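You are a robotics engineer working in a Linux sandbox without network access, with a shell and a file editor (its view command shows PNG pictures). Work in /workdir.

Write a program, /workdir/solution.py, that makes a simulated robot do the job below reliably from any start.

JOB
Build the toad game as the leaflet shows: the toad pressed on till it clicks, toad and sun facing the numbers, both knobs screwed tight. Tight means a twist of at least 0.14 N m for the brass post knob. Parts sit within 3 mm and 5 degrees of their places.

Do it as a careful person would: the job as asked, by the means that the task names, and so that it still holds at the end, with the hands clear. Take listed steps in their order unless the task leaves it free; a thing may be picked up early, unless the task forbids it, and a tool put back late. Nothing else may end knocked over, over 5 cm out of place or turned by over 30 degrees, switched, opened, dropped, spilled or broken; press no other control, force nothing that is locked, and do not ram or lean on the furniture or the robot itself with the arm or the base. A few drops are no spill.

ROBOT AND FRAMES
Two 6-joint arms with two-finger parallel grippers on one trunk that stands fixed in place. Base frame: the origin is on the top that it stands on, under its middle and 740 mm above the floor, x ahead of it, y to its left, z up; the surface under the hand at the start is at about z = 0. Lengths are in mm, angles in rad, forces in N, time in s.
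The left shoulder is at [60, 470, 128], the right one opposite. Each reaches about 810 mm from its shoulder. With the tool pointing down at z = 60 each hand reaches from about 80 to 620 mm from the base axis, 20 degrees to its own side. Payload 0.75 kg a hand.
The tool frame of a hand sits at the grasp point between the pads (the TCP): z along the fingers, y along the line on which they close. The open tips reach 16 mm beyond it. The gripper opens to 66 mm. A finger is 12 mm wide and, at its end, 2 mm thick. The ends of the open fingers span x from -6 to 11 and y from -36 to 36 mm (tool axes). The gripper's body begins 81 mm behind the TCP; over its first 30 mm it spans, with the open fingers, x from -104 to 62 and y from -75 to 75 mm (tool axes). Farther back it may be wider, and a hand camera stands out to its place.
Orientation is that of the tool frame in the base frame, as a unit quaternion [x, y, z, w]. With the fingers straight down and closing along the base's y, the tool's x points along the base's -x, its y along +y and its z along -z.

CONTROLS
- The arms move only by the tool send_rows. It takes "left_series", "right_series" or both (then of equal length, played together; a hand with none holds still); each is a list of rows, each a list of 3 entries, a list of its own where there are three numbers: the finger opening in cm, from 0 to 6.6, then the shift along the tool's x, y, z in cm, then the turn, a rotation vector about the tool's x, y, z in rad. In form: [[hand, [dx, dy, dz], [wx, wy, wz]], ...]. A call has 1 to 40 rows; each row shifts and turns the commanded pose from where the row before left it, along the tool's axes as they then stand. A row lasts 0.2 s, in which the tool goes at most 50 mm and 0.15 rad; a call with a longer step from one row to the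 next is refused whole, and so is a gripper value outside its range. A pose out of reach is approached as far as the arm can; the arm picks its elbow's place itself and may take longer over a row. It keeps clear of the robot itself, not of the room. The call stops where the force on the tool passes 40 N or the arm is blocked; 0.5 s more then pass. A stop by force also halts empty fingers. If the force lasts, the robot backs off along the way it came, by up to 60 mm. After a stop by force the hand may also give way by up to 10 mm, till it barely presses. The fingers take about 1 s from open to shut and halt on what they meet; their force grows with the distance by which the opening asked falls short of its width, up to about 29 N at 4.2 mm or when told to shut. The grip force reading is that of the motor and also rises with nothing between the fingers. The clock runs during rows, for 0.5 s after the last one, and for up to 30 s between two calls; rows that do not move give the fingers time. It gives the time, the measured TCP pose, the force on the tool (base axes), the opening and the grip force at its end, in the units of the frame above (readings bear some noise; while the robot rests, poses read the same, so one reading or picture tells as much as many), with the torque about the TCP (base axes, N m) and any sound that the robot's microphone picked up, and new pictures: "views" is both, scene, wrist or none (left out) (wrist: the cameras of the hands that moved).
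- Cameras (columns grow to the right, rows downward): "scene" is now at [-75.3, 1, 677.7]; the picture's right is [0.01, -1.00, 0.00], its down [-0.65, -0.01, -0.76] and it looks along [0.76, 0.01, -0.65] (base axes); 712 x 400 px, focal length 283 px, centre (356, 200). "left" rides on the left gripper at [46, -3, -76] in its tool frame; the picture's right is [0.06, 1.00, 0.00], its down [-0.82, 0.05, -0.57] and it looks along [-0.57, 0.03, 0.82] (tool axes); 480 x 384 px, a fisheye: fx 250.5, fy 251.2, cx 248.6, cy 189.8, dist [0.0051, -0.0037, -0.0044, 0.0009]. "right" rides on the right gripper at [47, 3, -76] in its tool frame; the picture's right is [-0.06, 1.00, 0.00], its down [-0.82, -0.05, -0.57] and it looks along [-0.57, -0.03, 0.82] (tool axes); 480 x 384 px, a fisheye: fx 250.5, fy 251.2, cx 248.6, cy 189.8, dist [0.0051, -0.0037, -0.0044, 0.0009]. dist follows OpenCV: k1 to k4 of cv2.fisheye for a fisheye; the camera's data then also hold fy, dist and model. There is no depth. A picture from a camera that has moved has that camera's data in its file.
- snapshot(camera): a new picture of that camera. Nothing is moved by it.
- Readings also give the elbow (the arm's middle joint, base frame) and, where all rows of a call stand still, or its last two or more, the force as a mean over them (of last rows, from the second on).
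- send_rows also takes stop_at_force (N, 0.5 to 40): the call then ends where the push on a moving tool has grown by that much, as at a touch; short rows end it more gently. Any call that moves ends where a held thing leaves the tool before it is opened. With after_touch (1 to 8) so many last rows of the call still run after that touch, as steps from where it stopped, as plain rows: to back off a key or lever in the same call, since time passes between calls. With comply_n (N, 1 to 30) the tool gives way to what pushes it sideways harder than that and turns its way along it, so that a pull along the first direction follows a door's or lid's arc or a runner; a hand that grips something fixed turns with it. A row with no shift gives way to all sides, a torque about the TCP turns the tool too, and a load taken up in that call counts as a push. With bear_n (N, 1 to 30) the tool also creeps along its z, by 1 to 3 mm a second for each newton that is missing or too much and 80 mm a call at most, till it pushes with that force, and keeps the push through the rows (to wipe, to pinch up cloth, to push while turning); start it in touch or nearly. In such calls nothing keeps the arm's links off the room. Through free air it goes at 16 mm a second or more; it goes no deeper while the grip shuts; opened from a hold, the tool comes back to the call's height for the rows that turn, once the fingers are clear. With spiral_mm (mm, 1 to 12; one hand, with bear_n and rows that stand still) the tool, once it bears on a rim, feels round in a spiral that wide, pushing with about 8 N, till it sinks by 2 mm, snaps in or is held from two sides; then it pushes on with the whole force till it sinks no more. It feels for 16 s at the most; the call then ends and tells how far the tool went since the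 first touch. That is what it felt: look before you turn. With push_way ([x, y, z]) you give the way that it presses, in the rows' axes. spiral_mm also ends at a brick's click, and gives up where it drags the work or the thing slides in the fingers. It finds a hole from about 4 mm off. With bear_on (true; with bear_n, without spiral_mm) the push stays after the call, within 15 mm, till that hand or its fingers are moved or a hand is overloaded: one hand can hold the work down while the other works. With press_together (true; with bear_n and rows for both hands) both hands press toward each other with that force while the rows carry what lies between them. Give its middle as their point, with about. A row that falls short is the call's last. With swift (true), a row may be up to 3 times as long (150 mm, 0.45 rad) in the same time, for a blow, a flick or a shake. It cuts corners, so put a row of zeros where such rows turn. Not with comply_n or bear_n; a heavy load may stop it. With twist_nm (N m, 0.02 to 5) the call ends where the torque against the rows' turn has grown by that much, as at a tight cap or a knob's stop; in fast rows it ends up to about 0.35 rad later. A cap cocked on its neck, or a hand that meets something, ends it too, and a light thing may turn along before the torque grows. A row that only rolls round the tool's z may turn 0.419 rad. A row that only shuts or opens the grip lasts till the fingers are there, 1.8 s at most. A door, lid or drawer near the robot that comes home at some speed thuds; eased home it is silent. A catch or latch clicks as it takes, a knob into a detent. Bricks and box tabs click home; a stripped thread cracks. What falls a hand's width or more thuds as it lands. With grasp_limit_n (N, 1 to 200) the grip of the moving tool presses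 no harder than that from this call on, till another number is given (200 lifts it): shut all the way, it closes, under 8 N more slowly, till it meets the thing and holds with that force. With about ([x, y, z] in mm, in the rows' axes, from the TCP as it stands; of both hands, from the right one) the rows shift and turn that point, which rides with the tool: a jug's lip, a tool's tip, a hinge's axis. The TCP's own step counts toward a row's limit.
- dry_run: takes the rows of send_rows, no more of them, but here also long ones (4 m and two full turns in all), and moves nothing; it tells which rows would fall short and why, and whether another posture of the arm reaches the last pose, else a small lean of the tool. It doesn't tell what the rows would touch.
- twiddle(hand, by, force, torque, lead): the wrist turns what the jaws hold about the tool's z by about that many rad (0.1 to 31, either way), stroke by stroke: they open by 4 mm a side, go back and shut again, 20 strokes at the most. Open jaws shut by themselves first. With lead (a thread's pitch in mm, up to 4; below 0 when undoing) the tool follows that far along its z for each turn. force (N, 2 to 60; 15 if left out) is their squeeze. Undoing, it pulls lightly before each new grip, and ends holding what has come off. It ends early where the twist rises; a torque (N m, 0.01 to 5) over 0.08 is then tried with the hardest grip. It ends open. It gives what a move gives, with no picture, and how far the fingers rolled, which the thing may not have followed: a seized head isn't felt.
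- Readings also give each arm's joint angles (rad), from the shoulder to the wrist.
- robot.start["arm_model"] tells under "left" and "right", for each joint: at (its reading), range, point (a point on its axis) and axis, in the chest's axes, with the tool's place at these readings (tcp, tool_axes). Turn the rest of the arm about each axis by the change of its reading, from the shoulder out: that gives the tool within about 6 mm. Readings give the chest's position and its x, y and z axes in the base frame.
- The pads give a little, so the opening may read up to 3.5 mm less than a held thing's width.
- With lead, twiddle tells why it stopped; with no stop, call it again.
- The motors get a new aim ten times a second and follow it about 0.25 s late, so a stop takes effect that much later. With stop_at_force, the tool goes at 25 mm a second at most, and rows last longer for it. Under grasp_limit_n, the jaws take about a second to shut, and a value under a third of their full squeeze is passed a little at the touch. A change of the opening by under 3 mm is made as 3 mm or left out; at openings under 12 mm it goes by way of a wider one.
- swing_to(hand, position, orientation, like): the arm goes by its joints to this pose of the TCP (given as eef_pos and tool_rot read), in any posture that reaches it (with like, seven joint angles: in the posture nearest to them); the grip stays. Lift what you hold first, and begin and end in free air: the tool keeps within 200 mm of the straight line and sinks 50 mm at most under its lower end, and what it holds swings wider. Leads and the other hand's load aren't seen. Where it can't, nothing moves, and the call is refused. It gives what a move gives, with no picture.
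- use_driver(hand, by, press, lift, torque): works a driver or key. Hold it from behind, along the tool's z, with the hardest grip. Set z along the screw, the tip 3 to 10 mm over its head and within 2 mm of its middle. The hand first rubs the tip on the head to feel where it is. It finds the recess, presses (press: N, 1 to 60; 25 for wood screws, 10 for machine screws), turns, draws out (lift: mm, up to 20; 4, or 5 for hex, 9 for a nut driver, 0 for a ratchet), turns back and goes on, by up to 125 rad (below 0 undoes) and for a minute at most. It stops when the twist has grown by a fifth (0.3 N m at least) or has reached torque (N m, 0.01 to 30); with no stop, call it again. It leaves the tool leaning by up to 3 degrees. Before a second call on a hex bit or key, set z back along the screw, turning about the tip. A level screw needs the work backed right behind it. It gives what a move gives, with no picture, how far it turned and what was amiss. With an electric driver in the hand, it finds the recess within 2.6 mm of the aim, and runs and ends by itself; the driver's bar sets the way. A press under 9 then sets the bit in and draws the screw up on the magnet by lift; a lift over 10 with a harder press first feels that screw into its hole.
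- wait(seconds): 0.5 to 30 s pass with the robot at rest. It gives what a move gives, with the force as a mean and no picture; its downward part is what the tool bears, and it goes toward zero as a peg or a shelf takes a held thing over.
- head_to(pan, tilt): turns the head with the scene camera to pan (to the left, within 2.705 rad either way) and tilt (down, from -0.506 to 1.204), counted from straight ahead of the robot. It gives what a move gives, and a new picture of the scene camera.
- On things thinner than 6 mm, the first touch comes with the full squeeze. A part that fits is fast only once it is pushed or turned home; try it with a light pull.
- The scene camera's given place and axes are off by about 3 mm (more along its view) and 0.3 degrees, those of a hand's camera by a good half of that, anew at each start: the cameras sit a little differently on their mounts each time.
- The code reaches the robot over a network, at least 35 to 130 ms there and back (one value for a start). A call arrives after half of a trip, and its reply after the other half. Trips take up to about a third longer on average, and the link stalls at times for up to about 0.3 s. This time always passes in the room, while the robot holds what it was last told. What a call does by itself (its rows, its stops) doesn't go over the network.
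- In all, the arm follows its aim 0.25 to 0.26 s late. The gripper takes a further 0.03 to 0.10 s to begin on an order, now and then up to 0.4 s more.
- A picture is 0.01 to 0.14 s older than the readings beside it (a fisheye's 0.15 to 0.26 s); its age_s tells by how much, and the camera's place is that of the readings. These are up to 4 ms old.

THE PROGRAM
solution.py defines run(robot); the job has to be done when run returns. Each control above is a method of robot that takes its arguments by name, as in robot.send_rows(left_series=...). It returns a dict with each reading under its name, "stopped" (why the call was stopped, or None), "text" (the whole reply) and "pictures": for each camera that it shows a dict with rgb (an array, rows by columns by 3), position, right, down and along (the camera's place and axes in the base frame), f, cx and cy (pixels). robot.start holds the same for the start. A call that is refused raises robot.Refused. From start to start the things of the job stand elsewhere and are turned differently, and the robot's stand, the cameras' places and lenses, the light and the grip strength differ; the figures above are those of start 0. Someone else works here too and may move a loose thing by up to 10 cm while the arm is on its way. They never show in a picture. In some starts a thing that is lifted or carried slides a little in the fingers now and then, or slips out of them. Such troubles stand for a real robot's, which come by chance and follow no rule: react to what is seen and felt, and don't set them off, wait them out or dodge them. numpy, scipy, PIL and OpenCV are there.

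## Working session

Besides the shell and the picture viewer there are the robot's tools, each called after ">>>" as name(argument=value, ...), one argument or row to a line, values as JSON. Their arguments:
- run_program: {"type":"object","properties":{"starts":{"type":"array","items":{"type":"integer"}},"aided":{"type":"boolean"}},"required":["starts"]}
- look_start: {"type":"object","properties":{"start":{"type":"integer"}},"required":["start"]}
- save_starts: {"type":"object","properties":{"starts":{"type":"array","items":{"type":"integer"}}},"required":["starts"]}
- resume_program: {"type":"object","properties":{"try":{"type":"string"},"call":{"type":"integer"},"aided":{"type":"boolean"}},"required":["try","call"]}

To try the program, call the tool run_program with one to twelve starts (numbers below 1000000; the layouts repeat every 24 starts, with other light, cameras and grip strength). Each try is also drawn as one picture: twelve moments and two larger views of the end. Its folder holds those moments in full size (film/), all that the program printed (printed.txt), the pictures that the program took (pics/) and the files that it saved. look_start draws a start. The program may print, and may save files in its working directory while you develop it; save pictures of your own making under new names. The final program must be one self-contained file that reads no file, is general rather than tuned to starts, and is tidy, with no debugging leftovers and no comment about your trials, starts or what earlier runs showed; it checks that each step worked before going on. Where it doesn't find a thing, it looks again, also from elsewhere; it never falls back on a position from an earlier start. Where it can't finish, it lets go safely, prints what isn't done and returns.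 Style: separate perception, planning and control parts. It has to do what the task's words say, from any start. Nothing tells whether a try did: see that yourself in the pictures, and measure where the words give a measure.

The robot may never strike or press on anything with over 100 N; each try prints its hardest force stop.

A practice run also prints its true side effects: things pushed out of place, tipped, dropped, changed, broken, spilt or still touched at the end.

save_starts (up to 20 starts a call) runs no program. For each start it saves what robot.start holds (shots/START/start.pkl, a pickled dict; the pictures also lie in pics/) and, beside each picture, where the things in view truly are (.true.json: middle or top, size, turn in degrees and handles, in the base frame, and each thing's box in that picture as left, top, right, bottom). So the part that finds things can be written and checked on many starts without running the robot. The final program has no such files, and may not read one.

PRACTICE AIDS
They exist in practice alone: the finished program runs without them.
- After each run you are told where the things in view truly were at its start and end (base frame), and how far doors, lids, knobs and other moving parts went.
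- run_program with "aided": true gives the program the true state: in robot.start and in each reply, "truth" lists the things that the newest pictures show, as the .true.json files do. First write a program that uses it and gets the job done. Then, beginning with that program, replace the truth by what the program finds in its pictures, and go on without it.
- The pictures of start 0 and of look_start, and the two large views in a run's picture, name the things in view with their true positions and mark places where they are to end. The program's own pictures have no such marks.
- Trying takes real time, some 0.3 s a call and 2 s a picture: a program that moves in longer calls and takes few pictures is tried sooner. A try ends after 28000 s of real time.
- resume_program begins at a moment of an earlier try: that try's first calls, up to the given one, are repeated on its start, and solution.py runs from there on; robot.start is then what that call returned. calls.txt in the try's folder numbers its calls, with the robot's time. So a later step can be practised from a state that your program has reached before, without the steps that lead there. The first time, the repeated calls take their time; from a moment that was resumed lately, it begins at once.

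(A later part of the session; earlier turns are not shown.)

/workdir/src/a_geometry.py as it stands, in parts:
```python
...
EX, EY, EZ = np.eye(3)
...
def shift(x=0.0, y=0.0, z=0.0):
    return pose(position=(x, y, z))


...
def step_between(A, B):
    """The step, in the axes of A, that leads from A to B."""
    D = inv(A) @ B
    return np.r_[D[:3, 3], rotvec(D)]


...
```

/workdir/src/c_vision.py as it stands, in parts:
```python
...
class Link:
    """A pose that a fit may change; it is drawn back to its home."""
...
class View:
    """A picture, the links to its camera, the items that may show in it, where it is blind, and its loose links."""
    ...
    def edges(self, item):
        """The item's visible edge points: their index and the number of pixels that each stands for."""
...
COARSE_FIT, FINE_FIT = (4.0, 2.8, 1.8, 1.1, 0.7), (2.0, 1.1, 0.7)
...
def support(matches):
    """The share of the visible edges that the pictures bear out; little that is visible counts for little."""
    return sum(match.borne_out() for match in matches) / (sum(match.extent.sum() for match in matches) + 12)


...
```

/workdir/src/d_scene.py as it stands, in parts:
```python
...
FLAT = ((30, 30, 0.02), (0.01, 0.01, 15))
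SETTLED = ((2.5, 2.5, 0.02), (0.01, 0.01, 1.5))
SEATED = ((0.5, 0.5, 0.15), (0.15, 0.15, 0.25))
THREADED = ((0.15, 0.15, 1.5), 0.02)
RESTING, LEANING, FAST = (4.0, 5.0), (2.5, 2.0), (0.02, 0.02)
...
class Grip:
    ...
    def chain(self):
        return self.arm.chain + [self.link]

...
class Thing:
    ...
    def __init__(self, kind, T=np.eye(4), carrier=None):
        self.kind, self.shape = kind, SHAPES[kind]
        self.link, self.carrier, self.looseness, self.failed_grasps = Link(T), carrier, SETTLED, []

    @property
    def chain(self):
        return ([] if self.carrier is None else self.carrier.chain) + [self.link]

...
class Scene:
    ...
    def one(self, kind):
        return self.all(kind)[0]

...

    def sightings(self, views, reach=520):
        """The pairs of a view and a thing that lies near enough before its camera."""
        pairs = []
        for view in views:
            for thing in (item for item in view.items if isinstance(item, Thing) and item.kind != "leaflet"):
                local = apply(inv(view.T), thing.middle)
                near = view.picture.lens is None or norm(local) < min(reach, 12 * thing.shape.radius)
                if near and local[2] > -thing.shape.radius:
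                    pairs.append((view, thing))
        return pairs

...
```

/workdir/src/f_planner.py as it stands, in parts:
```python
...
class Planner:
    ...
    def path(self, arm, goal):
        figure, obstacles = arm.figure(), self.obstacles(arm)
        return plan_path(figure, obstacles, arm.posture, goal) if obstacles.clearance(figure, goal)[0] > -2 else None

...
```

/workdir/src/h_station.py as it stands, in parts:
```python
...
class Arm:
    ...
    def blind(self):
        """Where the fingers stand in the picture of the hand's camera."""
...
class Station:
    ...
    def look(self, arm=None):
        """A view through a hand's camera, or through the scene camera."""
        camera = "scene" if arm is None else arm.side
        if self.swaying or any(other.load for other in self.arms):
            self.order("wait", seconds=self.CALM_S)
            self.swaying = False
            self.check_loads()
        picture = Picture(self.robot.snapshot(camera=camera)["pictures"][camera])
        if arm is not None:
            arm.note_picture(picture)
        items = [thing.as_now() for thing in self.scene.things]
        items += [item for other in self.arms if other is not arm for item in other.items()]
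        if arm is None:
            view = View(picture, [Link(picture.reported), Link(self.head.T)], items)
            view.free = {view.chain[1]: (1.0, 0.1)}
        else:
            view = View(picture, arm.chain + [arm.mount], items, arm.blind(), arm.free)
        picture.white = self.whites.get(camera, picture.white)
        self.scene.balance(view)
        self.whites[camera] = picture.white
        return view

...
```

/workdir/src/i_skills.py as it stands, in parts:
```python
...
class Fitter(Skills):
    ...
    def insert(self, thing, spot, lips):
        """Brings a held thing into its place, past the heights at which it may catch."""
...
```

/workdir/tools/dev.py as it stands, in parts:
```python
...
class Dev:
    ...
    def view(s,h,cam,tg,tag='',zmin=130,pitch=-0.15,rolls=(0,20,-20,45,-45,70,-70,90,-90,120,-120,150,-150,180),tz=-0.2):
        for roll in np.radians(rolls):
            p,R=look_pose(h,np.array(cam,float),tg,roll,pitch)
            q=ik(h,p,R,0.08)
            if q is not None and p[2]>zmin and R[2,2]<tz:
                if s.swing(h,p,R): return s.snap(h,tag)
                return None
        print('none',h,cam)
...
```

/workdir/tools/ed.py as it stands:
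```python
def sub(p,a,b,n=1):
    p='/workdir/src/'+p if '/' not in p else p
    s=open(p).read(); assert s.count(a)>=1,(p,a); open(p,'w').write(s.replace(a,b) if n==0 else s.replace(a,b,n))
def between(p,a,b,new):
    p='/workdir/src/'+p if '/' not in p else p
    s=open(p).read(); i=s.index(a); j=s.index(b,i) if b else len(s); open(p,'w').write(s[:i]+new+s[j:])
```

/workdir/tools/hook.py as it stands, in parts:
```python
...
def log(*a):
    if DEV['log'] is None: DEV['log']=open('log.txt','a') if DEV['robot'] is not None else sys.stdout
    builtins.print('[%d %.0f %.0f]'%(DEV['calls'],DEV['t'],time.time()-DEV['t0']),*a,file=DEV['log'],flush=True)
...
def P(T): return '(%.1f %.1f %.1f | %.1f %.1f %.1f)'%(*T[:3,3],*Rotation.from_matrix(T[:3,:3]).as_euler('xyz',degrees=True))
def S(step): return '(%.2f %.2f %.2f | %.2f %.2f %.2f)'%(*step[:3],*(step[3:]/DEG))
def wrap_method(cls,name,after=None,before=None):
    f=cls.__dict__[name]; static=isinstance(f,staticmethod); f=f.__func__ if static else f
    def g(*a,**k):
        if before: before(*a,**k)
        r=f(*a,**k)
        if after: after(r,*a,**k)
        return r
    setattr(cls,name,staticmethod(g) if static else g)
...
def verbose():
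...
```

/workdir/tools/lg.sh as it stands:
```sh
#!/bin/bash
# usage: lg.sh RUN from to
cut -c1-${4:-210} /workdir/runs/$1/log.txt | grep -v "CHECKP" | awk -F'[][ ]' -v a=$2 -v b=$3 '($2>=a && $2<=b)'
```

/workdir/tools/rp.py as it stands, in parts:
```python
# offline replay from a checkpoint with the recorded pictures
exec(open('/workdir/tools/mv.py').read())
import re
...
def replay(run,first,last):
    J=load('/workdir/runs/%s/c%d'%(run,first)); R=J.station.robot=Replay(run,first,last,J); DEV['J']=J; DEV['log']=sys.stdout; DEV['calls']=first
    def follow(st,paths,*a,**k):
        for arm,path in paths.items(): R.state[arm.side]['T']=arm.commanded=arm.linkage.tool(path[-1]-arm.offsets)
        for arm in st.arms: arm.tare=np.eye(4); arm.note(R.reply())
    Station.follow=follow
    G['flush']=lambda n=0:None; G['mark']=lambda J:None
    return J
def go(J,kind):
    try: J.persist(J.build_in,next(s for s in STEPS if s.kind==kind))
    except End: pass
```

View /workdir/view/a.png

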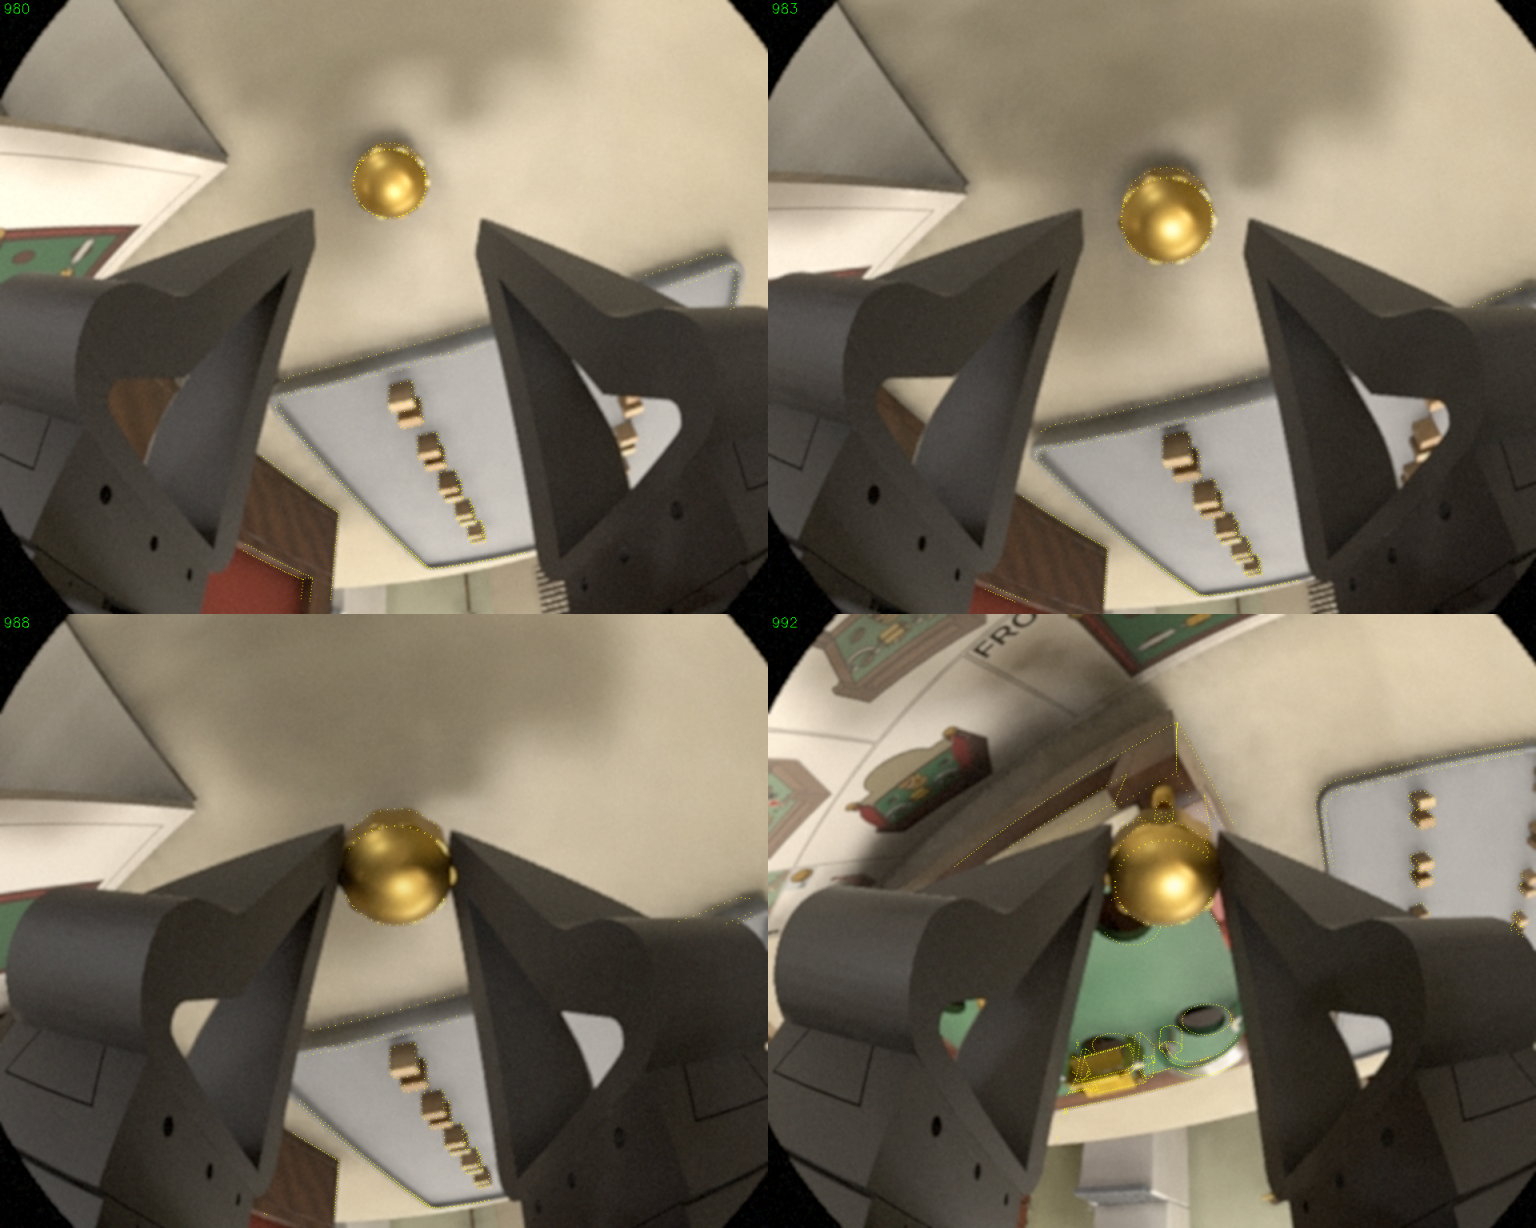

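```bash
cd /workdir; python3 - <<'E'
import sys; sys.path.insert(0,'/workdir/tools')
from ed import *
sub('d_scene.py','''SETTLED = ((2.5, 2.5, 0.02), (0.01, 0.01, 1.5))
''','''SETTLED = ((2.5, 2.5, 0.02), (0.01, 0.01, 1.5))
STEADY = ((1.2, 1.2, 0.02), (0.01, 0.01, 0.45))
''')
sub('d_scene.py','''        self.link, self.carrier, self.looseness, self.failed_grasps = Link(T), carrier, SETTLED, []
''','''        self.link, self.carrier, self.failed_grasps = Link(T), carrier, []
        self.looseness = STEADY if kind == "cabinet" else SETTLED
''')
sub('d_scene.py','''    def sightings(self, views, reach=520):''','''    def align(self, view, link):
        """Shifts a link of the view's camera, which may be off by a centimetre, till the thing that shows most fits, with all on it."""
        groups, extents = collections.defaultdict(list), collections.Counter()
        for _, thing in self.sightings([view]):
            if not thing.held:
                groups[thing.chain[0]].append((view, thing))
                extents[thing.chain[0]] += view.edges(thing)[1].sum()
        if max(extents.values(), default=0) < 600:
            return
        start, trials = link.T, []
        for offset in 7.0 * np.vstack([0 * EZ, np.eye(3), -np.eye(3)]):
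            link.T = start @ shift(*offset)
            trials.append((support(fit(groups[max(extents, key=extents.get)], view.free, COARSE_FIT)) + 0.04 * (not trials), link.T))
            if trials[-1][0] > 0.83:
                break
        link.T = max(trials, key=lambda trial: trial[0])[1]

    def sightings(self, views, reach=520):''')
sub('h_station.py','''            view = View(picture, arm.chain + [arm.mount], items, arm.blind(), arm.free)
''','''            view = View(picture, arm.chain + [arm.mount], items, arm.blind(), arm.free)
            if not arm.drift.covariance.any():
                self.scene.align(view, arm.drift)
''')
E
cat > /tmp/r1.py <<'E'
exec(open('/workdir/tools/rp.py').read())
verbose(); J=replay('051_start154',975,1030)
if len(sys.argv)>1: J.scene.one('cabinet').looseness=STEADY
def rf(r,s,views,*a,**k):
    log('   refine',len(views),[S(step_between(np.eye(4),a.drift.T)) for a in J.station.arms],P(s.one('cabinet').T),' '.join('%s %d %.2f'%(m.item.kind[:5],int(m.extent.sum()),support([m])) for m in r if m.view is views[-1] and m.extent.sum()>0))
wrap_method(Scene,'refine',rf)
_fit=fit
def fit(s,free,sp=FINE_FIT):
    r=_fit(s,free,sp)
    if sys._getframe(1).f_code.co_name=='align': log('      align %.2f'%support(r),S(step_between(np.eye(4),list(free)[0].T)))
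    return r
go(J,'knob')
E
python3 /tmp/r1.py 2>&1 | grep -v ROUTE | cut -c1-300;  python3 /tmp/r1.py 1 2>&1 | grep -v ROUTE | cut -c1-300
```

```text
[975 0 0] ===== build_in knob
[976 0 0]    refine 1 ['(-0.33 -1.16 0.01 | -0.11 0.05 -0.28)', '(0.69 0.11 0.33 | -0.02 0.22 -0.32)'] (428.0 57.5 0.0 | -0.0 -0.0 92.8) cabin 915 0.93 deck 370 0.94 deck  941 0.93 board 1210 0.93 side  186 0.90 side  105 0.80 toad 105 0.83 wheel 120 0.85 knob 78 0.85 bridg 144 0.87 bridg 145 0.85 s
[976 0 1] table [('cabinet', 0.93), ('deck tray', 0.93), ('leaflet', 0.84), ('board tray', 0.93)]
[980 0 22]       align 0.76 (1.40 1.67 -2.25 | 0.11 0.23 0.26)
[980 0 22]       align 0.76 (1.46 1.66 -2.34 | 0.15 0.24 0.25)
[980 0 22]       align 0.76 (1.40 1.62 -2.30 | 0.07 0.25 0.26)
[980 0 22]       align 0.76 (1.45 1.65 -2.33 | 0.14 0.24 0.25)
[980 0 22]       align 0.75 (1.33 1.66 -2.23 | 0.03 0.25 0.29)
[980 0 22]       align 0.76 (1.40 1.64 -2.24 | 0.12 0.23 0.25)
[980 0 22]       align 0.76 (1.32 1.62 -2.20 | 0.04 0.24 0.27)
[980 0 22]    refine 1 ['(0.93 1.27 -2.54 | 0.12 0.26 0.02)', '(0.69 0.11 0.33 | -0.02 0.22 -0.32)'] (429.3 55.0 -0.0 | 0.0 0.0 91.5) cabin 202 0.82 board 1675 0.76 side  41 0.72 knob 347 0.79
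[980 0 22] sight knob True [0.81 0.92] (315.4 351.8 0.0 | 0.0 -0.0 15.5) 
[983 0 22]       align 0.78 (2.21 0.98 -2.56 | 0.08 0.31 0.03)
[983 0 22]       align 0.78 (2.21 0.96 -2.56 | 0.09 0.30 0.03)
[983 0 22]       align 0.78 (2.21 0.98 -2.57 | 0.07 0.31 0.04)
[983 0 22]       align 0.78 (2.24 0.95 -2.58 | 0.10 0.30 0.03)
[983 0 22]       align 0.78 (2.18 1.03 -2.60 | -0.00 0.33 0.07)
[983 0 22]       align 0.78 (2.20 1.00 -2.58 | 0.07 0.31 0.04)
[983 0 22]       align 0.78 (2.14 1.05 -2.58 | -0.01 0.34 0.08)
[983 0 22]    refine 2 ['(1.08 1.03 -2.05 | 0.03 0.26 0.05)', '(0.69 0.11 0.33 | -0.02 0.22 -0.32)'] (431.5 53.3 -0.0 | 0.0 0.0 91.4) cabin 122 0.88 board 1574 0.77 side  19 0.58 knob 409 0.79
[983 0 22] sight knob True [0.8  0.92] (315.3 351.9 0.0 | 0.0 -0.0 15.3) 
[983 0 22] fingers 0 [25.9]
[988 0 23]    refine 1 ['(1.44 0.94 -4.23 | -0.31 0.63 0.05)', '(0.69 0.11 0.33 | -0.02 0.22 -0.32)'] (431.5 53.3 -0.0 | 0.0 0.0 91.6) cabin 73 0.85 board 1309 0.79 knob 302 0.80
[988 0 23] sight knob True [0.79 0.96] (314.9 354.6 28.3 | 1.9 1.8 15.1) 
[992 0 23]       align 0.63 (2.03 -3.06 -7.02 | 0.69 0.41 -0.12)
[992 0 23]       align 0.62 (3.97 0.30 -9.09 | 0.60 0.66 0.74)
[992 0 23]       align 0.58 (-4.19 5.24 0.51 | 0.21 0.05 1.03)
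[992 0 23]       align 0.63 (2.01 -3.07 -6.99 | 0.68 0.41 -0.14)
[992 0 23]       align 0.80 (-6.65 1.22 0.56 | 0.20 -0.00 1.37)
[992 0 24]       align 0.63 (2.02 -3.19 -6.93 | 0.63 0.39 -0.16)
[992 0 24]       align 0.62 (-1.64 -1.49 -1.92 | 0.07 -0.21 0.56)
[992 0 24]    refine 1 ['(-2.01 0.02 -0.56 | 0.20 0.15 0.11)', '(0.69 0.11 0.33 | -0.02 0.22 -0.32)'] (429.1 56.1 0.0 | 0.0 -0.0 92.7) cabin 894 0.78 deck 371 0.78 board 911 0.68 side  15 0.52 wheel 259 0.79 knob 290 0.80 bridg 276 0.82 sun b 102 0.88
[992 0 24] sight knob True [0.8  0.94] (329.4 172.9 130.9 | -2.7 -2.4 16.4) 
[996 0 24]       align 0.92 (1.74 0.95 -0.51 | -0.01 0.01 0.11)
[996 0 25]    refine 2 ['(-1.71 0.45 -0.61 | 0.19 0.17 0.03)', '(1.05 0.40 -0.03 | -0.11 0.08 -0.00)'] (429.1 56.8 -0.0 | 0.0 0.0 92.7) cabin 661 0.93 deck 276 0.93 board 1071 0.90 side  473 0.94 bridg 66 0.65 sun b 441 0.86
[999 0 25]       align 0.89 (0.63 0.11 0.38 | -0.31 0.19 -0.06)
[999 0 26]    refine 3 ['(-1.51 0.62 -0.78 | 0.22 0.20 0.01)', '(0.62 0.34 0.57 | -0.20 0.17 -0.02)'] (429.0 57.0 -0.0 | -0.0 0.0 92.7) cabin 525 0.92 deck 408 0.95 board 182 0.85 side  304 0.93 toad 725 0.76 sun b 494 0.89
[999 0 26]    refine 3 ['(-1.39 0.69 -0.80 | 0.22 0.21 -0.01)', '(0.57 0.27 0.67 | -0.20 0.16 -0.04)'] (428.9 57.2 -0.0 | -0.0 0.0 92.8) cabin 525 0.92 deck 408 0.95 board 184 0.85 side  304 0.93 toad 722 0.76 sun b 494 0.89
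[999 0 26] sight knob True [0.82 0.9 ] (329.2 173.8 131.3 | -2.8 -2.9 17.1) 
[999 0 26] observed 3 x 5.4..5.9 y -5.0..-4.6 z 25.2..25.3 (1.06 -0.07 -2.95 | -0.17 -2.25 -0.69) [0.87 0.76]
[1004 0 26]       align 0.80 (-1.18 0.77 -0.68 | 0.13 0.06 -0.04)
[1006 0 27]    refine 5 ['(-1.12 0.74 -0.75 | 0.14 0.07 -0.10)', '(0.51 0.25 0.73 | -0.20 0.15 -0.04)'] (428.9 57.2 -0.0 | -0.0 0.0 92.8) cabin 522 0.91 deck 405 0.95 board 179 0.86 side  300 0.93 toad 686 0.79 sun b 483 0.90
[1006 0 27] watch x 0.0..0.0 y -0.0..-0.0 z 15.0..15.0 | x -0.4..1.0 y 0.6..1.1 z 17.0..17.1 [0.77 0.97]
[1011 0 27]       align 0.82 (-1.15 0.84 -0.73 | 0.10 0.13 -0.10)
[1013 0 29]    refine 7 ['(-1.13 0.79 -0.70 | 0.10 0.14 -0.14)', '(0.43 0.20 0.89 | -0.21 0.15 -0.06)'] (428.9 57.3 -0.0 | -0.0 0.0 92.8) cabin 520 0.90 deck 404 0.95 board 181 0.85 side  299 0.93 toad 676 0.76 sun b 482 0.91
[1013 0 29] watch x 0.0..0.0 y -0.0..-0.0 z 15.0..15.0 | x -2.8..-1.5 y 6.2..6.8 z 22.7..22.8 [0.73 0.96]
[1022 0 29]       align 0.80 (-1.15 0.67 -0.91 | 0.06 0.16 -0.11)
[1024 0 30]    refine 9 ['(-1.09 0.73 -0.63 | 0.14 0.10 -0.13)', '(0.41 0.17 1.03 | -0.21 0.13 -0.06)'] (428.8 57.3 -0.0 | 0.0 0.0 92.8) cabin 521 0.91 deck 403 0.95 board 179 0.86 side  298 0.94 toad 673 0.76 sun b 472 0.92
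[1024 0 30] watch x 0.0..0.0 y -0.0..-0.0 z 15.0..15.0 | x -3.1..-1.9 y 7.0..8.0 z 13.2..13.3 [0.71 0.97]
[975 0 0] ===== build_in knob
[976 0 0]    refine 1 ['(-0.33 -1.16 0.01 | -0.11 0.05 -0.28)', '(0.69 0.11 0.33 | -0.02 0.22 -0.32)'] (428.0 57.3 0.0 | -0.0 -0.0 92.8) cabin 916 0.93 deck 370 0.94 deck  941 0.93 board 1212 0.93 side  186 0.90 side  103 0.80 toad 105 0.82 wheel 120 0.85 knob 78 0.85 bridg 144 0.87 bridg 145 0.85 s
[976 0 1] table [('cabinet', 0.93), ('deck tray', 0.93), ('leaflet', 0.84), ('board tray', 0.93)]
[980 0 21]       align 0.76 (1.25 1.47 -2.16 | 0.06 0.23 0.26)
[980 0 21]       align 0.76 (1.39 1.49 -2.36 | 0.15 0.24 0.25)
[980 0 21]       align 0.76 (1.35 1.48 -2.30 | 0.10 0.24 0.26)
[980 0 21]       align 0.76 (1.39 1.50 -2.35 | 0.15 0.24 0.26)
[980 0 21]       align 0.75 (1.24 1.48 -2.21 | 0.03 0.25 0.29)
[980 0 21]       align 0.76 (1.33 1.51 -2.27 | 0.12 0.23 0.27)
[980 0 21]       align 0.76 (1.24 1.50 -2.16 | 0.06 0.23 0.27)
[980 0 22]    refine 1 ['(1.64 1.50 -2.42 | 0.00 0.29 -0.04)', '(0.69 0.11 0.33 | -0.02 0.22 -0.32)'] (428.8 56.1 -0.0 | 0.0 0.0 92.3) cabin 202 0.78 board 1676 0.75 side  41 0.73 knob 347 0.79
[980 0 22] sight knob True [0.81 0.92] (314.9 352.5 0.0 | 0.0 -0.0 15.5) 
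[983 0 22]       align 0.78 (2.96 1.30 -2.47 | -0.02 0.32 -0.02)
[983 0 22]       align 0.78 (2.98 1.30 -2.48 | -0.02 0.32 -0.02)
[983 0 22]       align 0.78 (2.93 1.33 -2.48 | -0.06 0.33 -0.01)
[983 0 22]       align 0.78 (2.97 1.29 -2.50 | -0.03 0.33 -0.02)
[983 0 22]       align 0.78 (2.93 1.37 -2.51 | -0.10 0.35 0.01)
[983 0 22]       align 0.78 (2.94 1.31 -2.46 | -0.04 0.32 -0.01)
[983 0 22]       align 0.78 (2.91 1.37 -2.52 | -0.12 0.36 0.02)
[983 0 22]    refine 2 ['(2.08 1.34 -1.98 | -0.11 0.30 -0.02)', '(0.69 0.11 0.33 | -0.02 0.22 -0.32)'] (430.1 54.9 -0.0 | 0.0 0.0 91.8) cabin 121 0.86 board 1576 0.77 side  20 0.56 knob 410 0.78
[983 0 22] sight knob True [0.81 0.92] (314.6 352.7 0.0 | 0.0 -0.0 15.3) 
[983 0 22] fingers 0 [25.9]
[988 0 22]    refine 1 ['(2.65 1.28 -4.14 | -0.38 0.64 -0.01)', '(0.69 0.11 0.33 | -0.02 0.22 -0.32)'] (430.3 54.7 0.0 | -0.0 -0.0 91.8) cabin 74 0.85 board 1310 0.79 knob 302 0.80
[988 0 22] sight knob True [0.8  0.96] (314.1 355.5 28.2 | 1.8 1.6 15.1) 
[992 0 23]       align 0.61 (1.80 -2.35 -2.85 | -0.02 -0.22 0.10)
[992 0 23]       align 0.63 (3.99 -2.75 -6.66 | 0.63 0.32 -0.26)
[992 0 23]       align 0.59 (-2.43 5.12 0.36 | 0.14 0.07 0.95)
[992 0 23]       align 0.63 (3.96 -2.86 -6.95 | 0.65 0.38 -0.27)
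[992 0 23]       align 0.80 (-4.68 1.47 0.47 | 0.19 0.00 1.20)
[992 0 23]       align 0.62 (3.93 -2.97 -6.81 | 0.59 0.36 -0.31)
[992 0 23]       align 0.80 (-4.68 1.47 0.47 | 0.19 0.01 1.20)
[992 0 23]    refine 1 ['(-2.40 0.21 -0.65 | 0.20 0.17 0.31)', '(0.69 0.11 0.33 | -0.02 0.22 -0.32)'] (429.0 55.7 0.0 | -0.0 -0.0 92.4) cabin 892 0.78 deck 370 0.78 board 910 0.69 side  15 0.52 wheel 258 0.79 knob 294 0.80 bridg 279 0.82 sun b 102 0.88
[992 0 23] sight knob True [0.8  0.94] (329.9 172.9 131.0 | -2.7 -2.5 16.2) 
[996 0 24]       align 0.92 (1.70 0.97 -0.52 | 0.08 0.12 0.29)
[996 0 24]    refine 2 ['(-2.05 0.39 -0.64 | 0.18 0.18 0.17)', '(1.24 0.51 -0.19 | -0.05 0.12 0.10)'] (429.1 56.4 0.0 | 0.0 0.0 92.6) cabin 661 0.93 deck 276 0.93 board 1073 0.90 side  473 0.94 bridg 64 0.65 sun b 441 0.86
[999 0 24]       align 0.89 (0.58 0.30 0.15 | -0.29 0.29 0.01)
[999 0 25]    refine 3 ['(-1.86 0.56 -0.76 | 0.22 0.20 0.10)', '(0.67 0.48 0.32 | -0.19 0.24 0.02)'] (429.1 56.6 -0.0 | -0.0 0.0 92.6) cabin 525 0.92 deck 408 0.95 board 182 0.85 side  304 0.93 toad 729 0.76 sun b 494 0.90
[999 0 25]    refine 3 ['(-1.70 0.62 -0.78 | 0.22 0.21 0.06)', '(0.65 0.40 0.46 | -0.19 0.21 -0.00)'] (429.0 56.9 -0.0 | -0.0 0.0 92.7) cabin 525 0.92 deck 408 0.95 board 184 0.85 side  304 0.93 toad 719 0.76 sun b 494 0.89
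[999 0 26] sight knob True [0.82 0.9 ] (329.5 173.6 131.3 | -2.7 -2.9 17.0) 
[999 0 26] observed 3 x 5.4..5.9 y -5.0..-4.6 z 25.2..25.3 (1.06 -0.08 -2.95 | -0.20 -2.17 -0.71) [0.87 0.76]
[1004 0 26]       align 0.80 (-1.47 0.85 -0.68 | 0.13 0.06 0.03)
[1006 0 27]    refine 5 ['(-1.36 0.79 -0.74 | 0.14 0.06 -0.05)', '(0.58 0.37 0.54 | -0.19 0.19 -0.01)'] (429.0 57.0 -0.0 | -0.0 0.0 92.7) cabin 522 0.91 deck 405 0.95 board 179 0.86 side  300 0.93 toad 687 0.79 sun b 483 0.90
[1006 0 27] watch x 0.0..0.0 y -0.0..-0.0 z 15.0..15.0 | x -0.4..0.9 y 0.6..1.2 z 17.0..17.1 [0.76 0.97]
[1011 0 27]       align 0.82 (-1.41 0.93 -0.71 | 0.11 0.13 -0.05)
[1013 0 28]    refine 7 ['(-1.34 0.87 -0.64 | 0.11 0.13 -0.10)', '(0.50 0.30 0.73 | -0.20 0.18 -0.03)'] (428.9 57.1 -0.0 | -0.0 0.0 92.7) cabin 520 0.90 deck 404 0.95 board 181 0.85 side  299 0.93 toad 676 0.76 sun b 482 0.91
[1013 0 28] watch x 0.0..0.0 y -0.0..-0.0 z 15.0..15.0 | x -2.9..-1.5 y 6.2..6.8 z 22.7..22.8 [0.73 0.96]
[1022 0 28]       align 0.80 (-1.36 0.75 -0.85 | 0.07 0.15 -0.06)
[1024 0 30]    refine 9 ['(-1.28 0.81 -0.59 | 0.14 0.10 -0.09)', '(0.48 0.25 0.90 | -0.20 0.17 -0.04)'] (428.9 57.1 -0.0 | 0.0 0.0 92.7) cabin 521 0.91 deck 403 0.95 board 179 0.86 side  298 0.94 toad 673 0.76 sun b 472 0.92
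[1024 0 30] watch x 0.0..0.0 y -0.0..-0.0 z 15.0..15.0 | x -3.1..-1.9 y 7.0..8.0 z 13.2..13.3 [0.71 0.97]
```

```bash
cd /workdir; python3 - <<'E'
import sys; sys.path.insert(0,'/workdir/tools')
from ed import *
sub('d_scene.py','''        start, trials = link.T, []
        for offset in 7.0 * np.vstack([0 * EZ, np.eye(3), -np.eye(3)]):
            link.T = start @ shift(*offset)
''','''        offsets, trials = [*7 * np.eye(3), *-7 * np.eye(3), *itertools.product((4.5, -4.5), repeat=3)], []
        for link.T in [link.T, np.eye(4), *(shift(*offset) for offset in offsets)]:
''')
E
python3 /tmp/r1.py 1 2>&1 | grep "992 " | cut -c1-200; tools/lg.sh 051_start160 505 800 200; tools/lg.sh 051_start154 574 592 200
```

```text
[992 0 25]       align 0.61 (1.80 -2.35 -2.85 | -0.02 -0.22 0.10)
[992 0 25]       align 0.79 (-4.62 1.39 0.53 | 0.15 -0.02 1.18)
[992 0 25]       align 0.63 (3.98 -2.78 -7.09 | 0.70 0.41 -0.29)
[992 0 25]       align 0.58 (-2.77 4.47 0.30 | 0.06 0.08 0.97)
[992 0 25]       align 0.62 (3.96 -2.79 -7.06 | 0.68 0.40 -0.25)
[992 0 25]       align 0.80 (-4.68 1.47 0.47 | 0.19 0.00 1.20)
[992 0 25]       align 0.63 (3.96 -3.05 -6.71 | 0.55 0.33 -0.32)
[992 0 25]       align 0.80 (-4.69 1.46 0.47 | 0.19 0.01 1.20)
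[992 0 25]       align 0.62 (6.14 1.20 -9.14 | 0.77 0.66 0.57)
[992 0 26]       align 0.62 (5.83 0.67 -9.19 | 0.63 0.67 0.64)
[992 0 26]       align 0.63 (3.95 -2.94 -6.94 | 0.61 0.38 -0.28)
[992 0 26]       align 0.62 (3.96 -2.93 -6.96 | 0.62 0.39 -0.30)
[992 0 26]       align 0.80 (-4.69 1.45 0.47 | 0.19 0.01 1.19)
[992 0 26]       align 0.80 (-4.68 1.46 0.48 | 0.19 0.00 1.19)
[992 0 26]       align 0.80 (-4.68 1.46 0.48 | 0.19 0.00 1.20)
[992 0 26]       align 0.73 (-5.46 -0.28 -0.07 | -0.32 0.30 0.85)
[992 0 26]    refine 1 ['(-2.41 0.21 -0.63 | 0.20 0.17 0.32)', '(0.69 0.11 0.33 | -0.02 0.22 -0.32)'] (429.0 55.7 0.0 | -0.0 -0.0 92.4) cabin 892 0.78 deck 370 0.78 board 911 0.69 side  15 0.51 wheel 
[992 0 26] sight knob True [0.8  0.94] (329.9 172.9 131.0 | -2.7 -2.6 16.2) 
[506 722 1016] sight knob True [0.89 0.94] (366.9 62.3 87.2 | -0.6 0.4 150.0) 
[506 722 1016] ROUTE knob left fit 0.3 pad[ 3  1 11] lean1 w25 (327.4 198.9 106.0 | -0.0 0.0 165.3) None
[509 729 1025] sight knob True [0.86 0.99] (544.7 574.9 24.2 | 0.8 -1.2 149.9) 
[510 731 1026] sight knob True [0.78 0.98] (544.6 574.8 23.7 | 1.2 -1.3 149.9) 
[510 731 1026] observed 1 x 0.1..0.3 y 0.2..0.4 z 23.7..23.7 (-0.31 0.26 0.46 | 0.67 1.31 -0.11) None
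[516 736 1032] lowered (-0.20 0.92 -3.25 | 0.04 -0.33 0.25) [0.  0.1 8.6]
[519 740 1035] ===== build_in toad
[521 741 1037] table [('cabinet', 0.89), ('deck tray', 0.94), ('leaflet', 0.82), ('board tray', 0.89)]
[521 741 1037] ROUTE toad right fit 9.4 pad[ 0  0 14] lean30 w45 (399.4 75.7 66.0 | 0.0 -0.0 90.2) None
[525 748 1042] sight toad False [0.21 0.43] (621.0 -168.9 5.0 | -0.0 0.0 85.8) 
[525 748 1042]   true toad [592.0, -153.0, 34.0] 84.0 0 [5.0, 62.0] believed (621.0 -168.9 5.0 | -0.0 0.0 85.8) [ 624. -169.   33.]
[525 748 1042] PRINT Trouble: the toad is not where it was.
[526 748 1043] table [('cabinet', 0.89), ('deck tray', 0.92), ('leaflet', 0.8), ('board tray', 0.89)]
[530 757 1052] search toad True (594.5 -157.3 9.3 | -0.8 -2.4 87.9) [0.8  0.87]
[533 764 1061] search toad True (593.3 -160.0 5.0 | 0.0 0.0 86.1) [0.63 0.87]
[533 764 1061] ROUTE toad right fit 10.2 pad[ 0  0 14] lean30 w45 (397.3 77.4 66.1 | 0.0 0.1 90.3) None
[537 775 1069] sight toad True [0.71 0.91] (591.3 -159.3 5.0 | 0.0 -0.0 84.7) 
[540 778 1071] sight toad True [0.72 0.89] (590.9 -159.3 5.0 | 0.0 -0.0 83.8) 
[544 782 1074] settle miss right 1.4 [ 1.1 -0.7 -0. ] [ 6.8  4.2 -1.7] q [ 0.57  0.71  1.26 -0.22  0.67  0.4 ] dq [-1.  1. -1. -5. -3.  6.] bias [ 1. -2.  3. -5. -1.  4.]
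[545 784 1076] fingers 0 [47.6]
[548 786 1079] in hand (-0.00 0.00 0.00 | 0.00 0.00 0.00)
[548 786 1079] sight toad True [0.68 0.95] (588.0 -161.2 23.1 | 1.4 1.0 83.4) 
[548 786 1080] ROUTE toad right fit 4.8 pad[ 0 -1 13] lean31 w48 (398.1 74.9 66.0 | -0.0 -0.0 89.5) None
[552 793 1088] in hand (0.00 0.00 -0.00 | 0.00 0.00 0.00)
[552 793 1088] sight toad True [0.68 0.91] (397.8 74.4 90.4 | 0.7 0.1 89.2) 
[559 808 1107] in hand (0.00 0.00 0.00 | 0.00 0.00 0.00)
[559 808 1107] sight toad True [0.68 0.9 ] (399.4 75.4 89.2 | 0.0 -1.0 91.5) 
[559 808 1107] observed 3 x -0.7..0.3 y -0.7..0.3 z 22.6..23.4 (-0.82 0.49 -1.18 | -1.34 0.06 -1.14) [0.94 0.96]
[565 817 1115] settle miss right 0.9 [-0.1 -0.8 -0.1] [ -4.7 -10.9  -2.7] q [ 1.12  0.84  0.76 -0.38  1.17  0.81] dq [-1. -0.  0.  2.  4.  1.] bias [ -2.  -3.  20.   1. -11.   1.]
[569 819 1119] watch x -0.9..-0.7 y 0.1..0.2 z 14.8..15.0 | x -0.9..-0.4 y -0.5..-0.0 z 14.2..15.1 [0.63 0.89]
[579 827 1129] watch x -0.4..-0.3 y 0.7..0.7 z 14.4..14.6 | x -1.0..-0.9 y 1.0..1.2 z 14.9..15.5 [0.64 0.9 ]
[580 827 1130] slow swing 1.8
[585 832 1135] watch x 0.2..0.2 y 0.0..0.0 z 15.4..15.5 | x 0.2..0.4 y 0.2..0.4 z 13.2..13.6 [0.66 0.91]
[586 832 1137] slow swing 1.9
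[590 838 1141] lowered (-2.47 0.62 -3.10 | 0.04 -0.28 -0.09) [ 5.1 12.1  0. ]
[594 840 1145] watch x 0.8..0.8 y -0.5..-0.4 z 8.8..9.1 | x -0.1..0.6 y 0.0..0.7 z 7.6..10.3 [0.7 0.9]
[605 849 1156] watch x -0.4..-0.3 y -0.4..-0.2 z 15.5..15.6 | x -0.4..0.2 y -0.2..0.3 z 14.4..14.9 [0.69 0.87]
[610 854 1161] lowered (-4.00 -1.75 -1.83 | 0.10 -0.44 0.31) [ 4.8 11.1  1.2]
[614 856 1166] watch x -0.8..-0.5 y -3.2..-2.9 z 8.5..9.0 | x -2.0..-1.3 y -0.3..0.4 z 8.3..12.1 [0.59 0.84]
[622 863 1176] watch x 0.1..0.2 y 1.0..1.1 z 13.9..14.0 | x -1.5..2.0 y -0.8..2.3 z 13.9..15.1 [0.64 0.83]
[634 873 1188] watch x -0.3..-0.3 y 1.6..1.6 z 13.5..13.6 | x -1.2..1.0 y 0.5..2.5 z 13.7..14.1 [0.67 0.83]
[635 873 1190] slow swing 1.6
[642 879 1200] watch x 0.4..0.4 y 1.0..1.1 z 15.9..16.0 | x -0.1..1.9 y 0.3..2.1 z 15.5..16.2 [0.66 0.83]
[643 879 1202] slow swing 1.7
[650 887 1210] settle miss right 1.3 [0.5 1.  2.3] [-1.6 -1.3 -1.2] q [ 1.17  0.87  0.73 -0.55  1.2   1.04] dq [ 0. -0. -5. -2. -1.  5.] bias [-1.  2.  9.  2. -5.  2.]
[654 889 1218] watch x 1.1..1.3 y 0.2..0.4 z 17.0..17.6 | x -1.2..3.3 y -0.1..3.9 z 11.4..12.8 [0.53 0.84]
[655 889 1222] slow swing 2.0
[663 898 1237] lowered (-3.45 0.80 -6.35 | -0.51 -0.37 0.12) [-3.5 -8.6  2.3]
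[667 900 1245] watch x 1.1..1.3 y 1.8..2.0 z 11.8..12.5 | x -0.3..2.1 y 1.8..4.0 z 10.5..12.7 [0.7  0.82]
[668 902 1249] PRINT Trouble: the toad sits askew in the hand.
[672 906 1258] table [('cabinet', 0.89), ('deck tray', 0.92), ('leaflet', 0.82), ('board tray', 0.87)]
[672 906 1259] ROUTE toad right rest 15.0 pad[ 0 -4 12] lean39 w48 (427.5 110.0 66.0 | 0.0 0.0 135.0) None
[675 912 1270] in hand (0.00 0.00 0.00 | 0.00 0.00 0.00)
[675 912 1270] sight toad True [0.69 0.88] (426.3 108.3 87.8 | 0.7 -0.5 135.8) 
[678 916 1282] in hand (0.45 0.47 -0.75 | -0.27 -0.29 -1.15)
[678 916 1283] sight toad True [0.68 0.86] (426.2 108.0 88.3 | 0.4 -1.1 137.2) 
[678 916 1283] observed 2 x -1.3..0.8 y 1.4..3.2 z 21.6..22.7 (2.27 0.22 -3.78 | -15.39 9.07 -16.42) [0.93 0.93]
[684 924 1295] lowered (-0.89 -0.85 -1.24 | -0.24 -0.01 -0.16) [-1.8 -3.3  1.7]
[687 928 1301] ROUTE toad left fit 2.4 pad[ 0  0 14] lean0 w45 (400.0 74.7 66.1 | 0.1 -0.1 90.1) None
[692 938 1312] sight toad True [0.7  0.97] (428.9 110.3 66.1 | 0.0 0.2 135.9) 
[693 940 1314] settle miss left 3.5 [-1.5 -0.2  3.1] [ 0.2 -0.7  2.2] q [ 0.78  0.59  1.09 -0.    1.47 -1.57] dq [ 1. -4. -4.  4. 10. -8.] bias [ 0. -0. -0.  3.  6.  5.]
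[695 941 1317] sight toad True [0.67 0.96] (426.8 110.3 66.3 | -0.1 0.2 136.3) 
[697 945 1322] fingers 0 [41.6]
[700 947 1328] in hand (0.00 0.00 0.00 | 0.00 0.00 0.00)
[700 947 1328] sight toad True [0.72 0.9 ] (425.6 112.0 87.0 | 0.1 -0.8 135.9) 
[700 947 1328] ROUTE toad left fit 2.7 pad[ 0  0 10] lean0 w42 (397.3 74.4 66.2 | -0.0 -0.1 90.5) None
[703 952 1338] in hand (0.00 0.00 0.00 | 0.00 0.00 0.00)
[703 952 1338] sight toad True [0.65 0.87] (398.1 74.9 93.0 | -0.0 -0.4 89.9) 
[710 968 1368] in hand (0.00 0.00 0.00 | 0.00 0.00 0.00)
[710 968 1369] sight toad True [0.59 0.92] (397.3 75.2 89.8 | -0.1 -1.7 90.0) 
[710 968 1369] observed 3 x -0.3..-0.0 y 1.1..1.3 z 22.9..24.2 (0.56 0.18 -1.05 | 1.14 0.01 0.57) [0.89 0.96]
[720 979 1389] watch x 0.6..0.6 y 0.3..0.3 z 15.8..15.9 | x 0.3..0.3 y 0.1..0.1 z 15.2..15.6 [0.65 0.87]
[721 979 1391] slow swing 1.7
[725 984 1398] lowered (0.46 -0.26 -0.89 | -0.12 0.21 0.02) [0.5 0.2 0.6]
[729 986 1406] watch x 0.2..0.2 y -0.5..-0.5 z 5.8..6.1 | x -0.2..0.5 y -0.6..0.0 z 5.1..5.7 [0.63 0.91]
[732 989 1413] lowered (1.25 0.20 -4.59 | -0.27 0.14 0.03) [-3.3  4.1  3.7]
[732 989 1413] INSERTED toad x -0.2..-0.2 y -1.2..-1.2 z 2.0..2.3
[738 994 1421] watch x -0.2..-0.2 y -1.2..-1.2 z 2.0..2.3 | x -0.4..0.2 y -0.3..0.2 z 1.3..2.8 [0.79 0.94]
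[738 994 1422] sight toad True [0.78 0.94] (398.8 74.4 68.5 | 1.1 1.1 89.1) x -0.9..0.2 y -0.6..0.4 z 1.2..3.0
[738 994 1422] PRINT Trouble: the toad does not sit in its place.
[743 1000 1429] table [('cabinet', 0.9), ('deck tray', 0.93), ('leaflet', 0.8), ('board tray', 0.89)]
[745 1000 1432] watch x -0.4..0.7 y -0.2..0.7 z 0.9..2.8 | x -0.8..0.4 y -0.4..0.7 z 0.8..2.3 [0.83 0.92]
[745 1000 1433] sight toad True [0.83 0.92] (398.5 74.7 67.8 | 1.0 0.7 88.9) x -0.8..0.5 y -0.4..0.7 z 0.8..2.2
[745 1000 1433]   true cabinet [423.0, 79.0, 59.0] 91.0 0 [0.0, 117.0] believed (429.4 73.9 0.0 | 0.0 0.0 90.2) [429.  74.  58.]
[745 1000 1433]   true toad [396.0, 80.0, 96.0] 90.0 0 [67.0, 124.0] believed (398.7 74.8 66.2 | -0.0 -0.0 90.3) [402.  75.  94.]
[755 1017 1455] REPLY send_rows None | ["left joints allow a turn about the tool's z of: [0.873, -5.061]", 'heard: snap']
[758 1020 1460] ===== build_in wheel
[760 1022 1462] table [('cabinet', 0.9), ('deck tray', 0.93), ('leaflet', 0.8), ('board tray', 0.86)]
[760 1022 1466] ROUTE wheel right rest 14.5 pad[ 0  0 15] lean30 w22 (420.0 17.5 66.0 | 0.0 0.0 -90.0) None
[764 1034 1480] sight wheel True [0.75 0.94] (605.3 -223.8 5.0 | -0.0 -0.0 -24.1) 
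[765 1036 1481] settle miss right 3.0 [0.9 2.3 1.7] [-6.2 -3.8  1.5] q [ 0.6   0.74  1.16 -0.54  1.03 -1.9 ] dq [ 2.  1. -8.  3. -0. -3.] bias [-1.  1.  0.  4.  1. -2.]
[767 1038 1483] sight wheel True [0.75 0.95] (605.1 -224.0 5.0 | -0.0 -0.0 -24.3) 
[771 1042 1487] fingers 0 [19.8]
[774 1045 1491] sight wheel True [0.8  0.93] (604.9 -225.0 32.1 | 0.7 0.9 -24.1) 
[774 1045 1493] ROUTE wheel right rest 12.5 pad[ 0  0 13] lean31 w20 (417.5 20.0 66.0 | 0.0 0.0 90.0) None
[779 1065 1518] sight wheel True [0.88 0.94] (414.9 18.6 88.6 | 1.1 0.3 91.0) 
[783 1072 1527] sight wheel True [0.82 0.93] (415.3 18.7 88.1 | 1.0 -0.2 90.8) 
[783 1072 1527] observed 2 x -1.3..-1.2 y 1.9..3.0 z 21.6..21.8 (1.90 0.42 -2.58 | 1.67 -0.71 -0.15) [0.92 0.89]
[789 1078 1534] lowered (1.93 1.18 -2.03 | -0.19 -0.10 -0.08) [ 1.7 -0.2  4.1]
[792 1082 1537] ROUTE wheel left fit 3.6 pad[ 0  0 13] lean20 w22 (475.5 74.4 73.1 | 0.0 0.1 90.1) None
[797 1096 1547] sight wheel True [0.94 0.96] (419.1 20.8 66.1 | 0.0 -0.1 89.6) 
[800 1098 1551] sight wheel True [0.94 0.95] (417.0 21.9 66.3 | 0.1 -0.1 88.7) 
[575 845 1157] watch x -0.0..-0.0 y -0.2..-0.2 z 0.8..1.2 | x 0.3..0.3 y 0.2..0.4 z 0.1..0.3 [0.83 0.94]
[575 845 1158] sight wheel True [0.84 0.94] (472.1 59.3 73.3 | -7.7 0.4 -87.6) x 0.3..0.3 y 0.0..0.3 z 0.1..0.3
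[575 845 1158]   true cabinet [423.0, 54.0, 59.0] 92.0 0 [0.0, 117.0] believed (427.4 57.0 -0.0 | -0.0 0.0 92.8) [427.  57.  58.]
[575 845 1158]   true wheel [469.0, 56.0, 84.0] -88.0 8 [72.0, 96.0] believed (472.1 59.3 73.3 | -7.7 0.4 -87.6) [474.  59.  84.]
[575 845 1158] ===== build_in bridge
[576 845 1160] table [('cabinet', 0.94), ('deck tray', 0.92), ('leaflet', 0.83), ('board tray', 0.94)]
[576 845 1161] ROUTE bridge left fit 2.7 pad[ 0  0 33] lean30 w12 (469.4 129.7 66.1 | 0.0 0.0 -87.2) None
[576 845 1161] ROUTE bridge left fit 4.5 pad[ 0  0 33] lean40 w12 (476.2 -10.1 66.0 | -0.0 -0.0 92.8) None
[576 845 1161] ROUTE bridge left fit 3.6 pad[ 0  0 33] lean21 w12 (469.4 129.7 66.1 | -0.0 -0.0 92.8) None
[576 845 1161] ROUTE bridge left fit 5.6 pad[ 0  0 33] lean33 w12 (476.2 -10.1 66.0 | 0.0 0.0 -87.2) None
[576 845 1161] ROUTE bridge left fit 2.7 pad[ 0  0 33] lean30 w12 (469.4 129.7 66.1 | 0.0 0.0 -87.2) None
[580 856 1172] sight bridge False [0.45 0.98] (687.7 358.1 5.0 | 0.0 0.0 -28.2) 
[580 856 1172]   true bridge [683.0, 349.0, 22.0] -38.0 6 [0.0, 43.0] believed (687.7 358.1 5.0 | 0.0 0.0 -28.2) [688. 358.  23.]
[580 856 1172]   true bridge [647.0, 270.0, 23.0] 83.0 0 [5.0, 42.0] believed (651.0 274.4 5.0 | -0.0 0.0 -96.7) [651. 274.  23.]
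[580 856 1172] PRINT Trouble: the bridge is not where it was.
[581 856 1173] table [('cabinet', 0.94), ('deck tray', 0.93), ('leaflet', 0.83), ('board tray', 0.94)]
[585 864 1182] search bridge True (687.1 357.4 6.6 | 2.6 3.5 -38.2) [0.83 0.95]
[588 871 1191] search bridge True (683.8 357.7 5.1 | 1.0 5.0 -38.4) [0.77 0.84]
[588 871 1192] ROUTE bridge left fit 3.1 pad[ 0  0 33] lean30 w12 (468.3 127.0 65.9 | 0.0 0.0 92.8) None
[588 871 1192] ROUTE bridge left fit 4.5 pad[ 0  0 33] lean40 w12 (475.1 -12.8 66.0 | 0.0 0.0 92.8) None
[588 871 1192] ROUTE bridge left fit 3.6 pad[ 0  0 33] lean21 w12 (468.3 127.0 65.9 | 0.0 0.0 92.8) None
[588 871 1192] ROUTE bridge left fit 5.6 pad[ 0  0 33] lean33 w12 (475.1 -12.8 66.0 | -0.0 -0.0 -87.2) None
[588 871 1192] ROUTE bridge left fit 3.1 pad[ 0  0 33] lean30 w12 (468.3 127.0 65.9 | 0.0 0.0 92.8) None
[592 885 1204] sight bridge True [0.84 0.96] (685.2 355.0 3.0 | 2.0 6.1 -38.5) 
```

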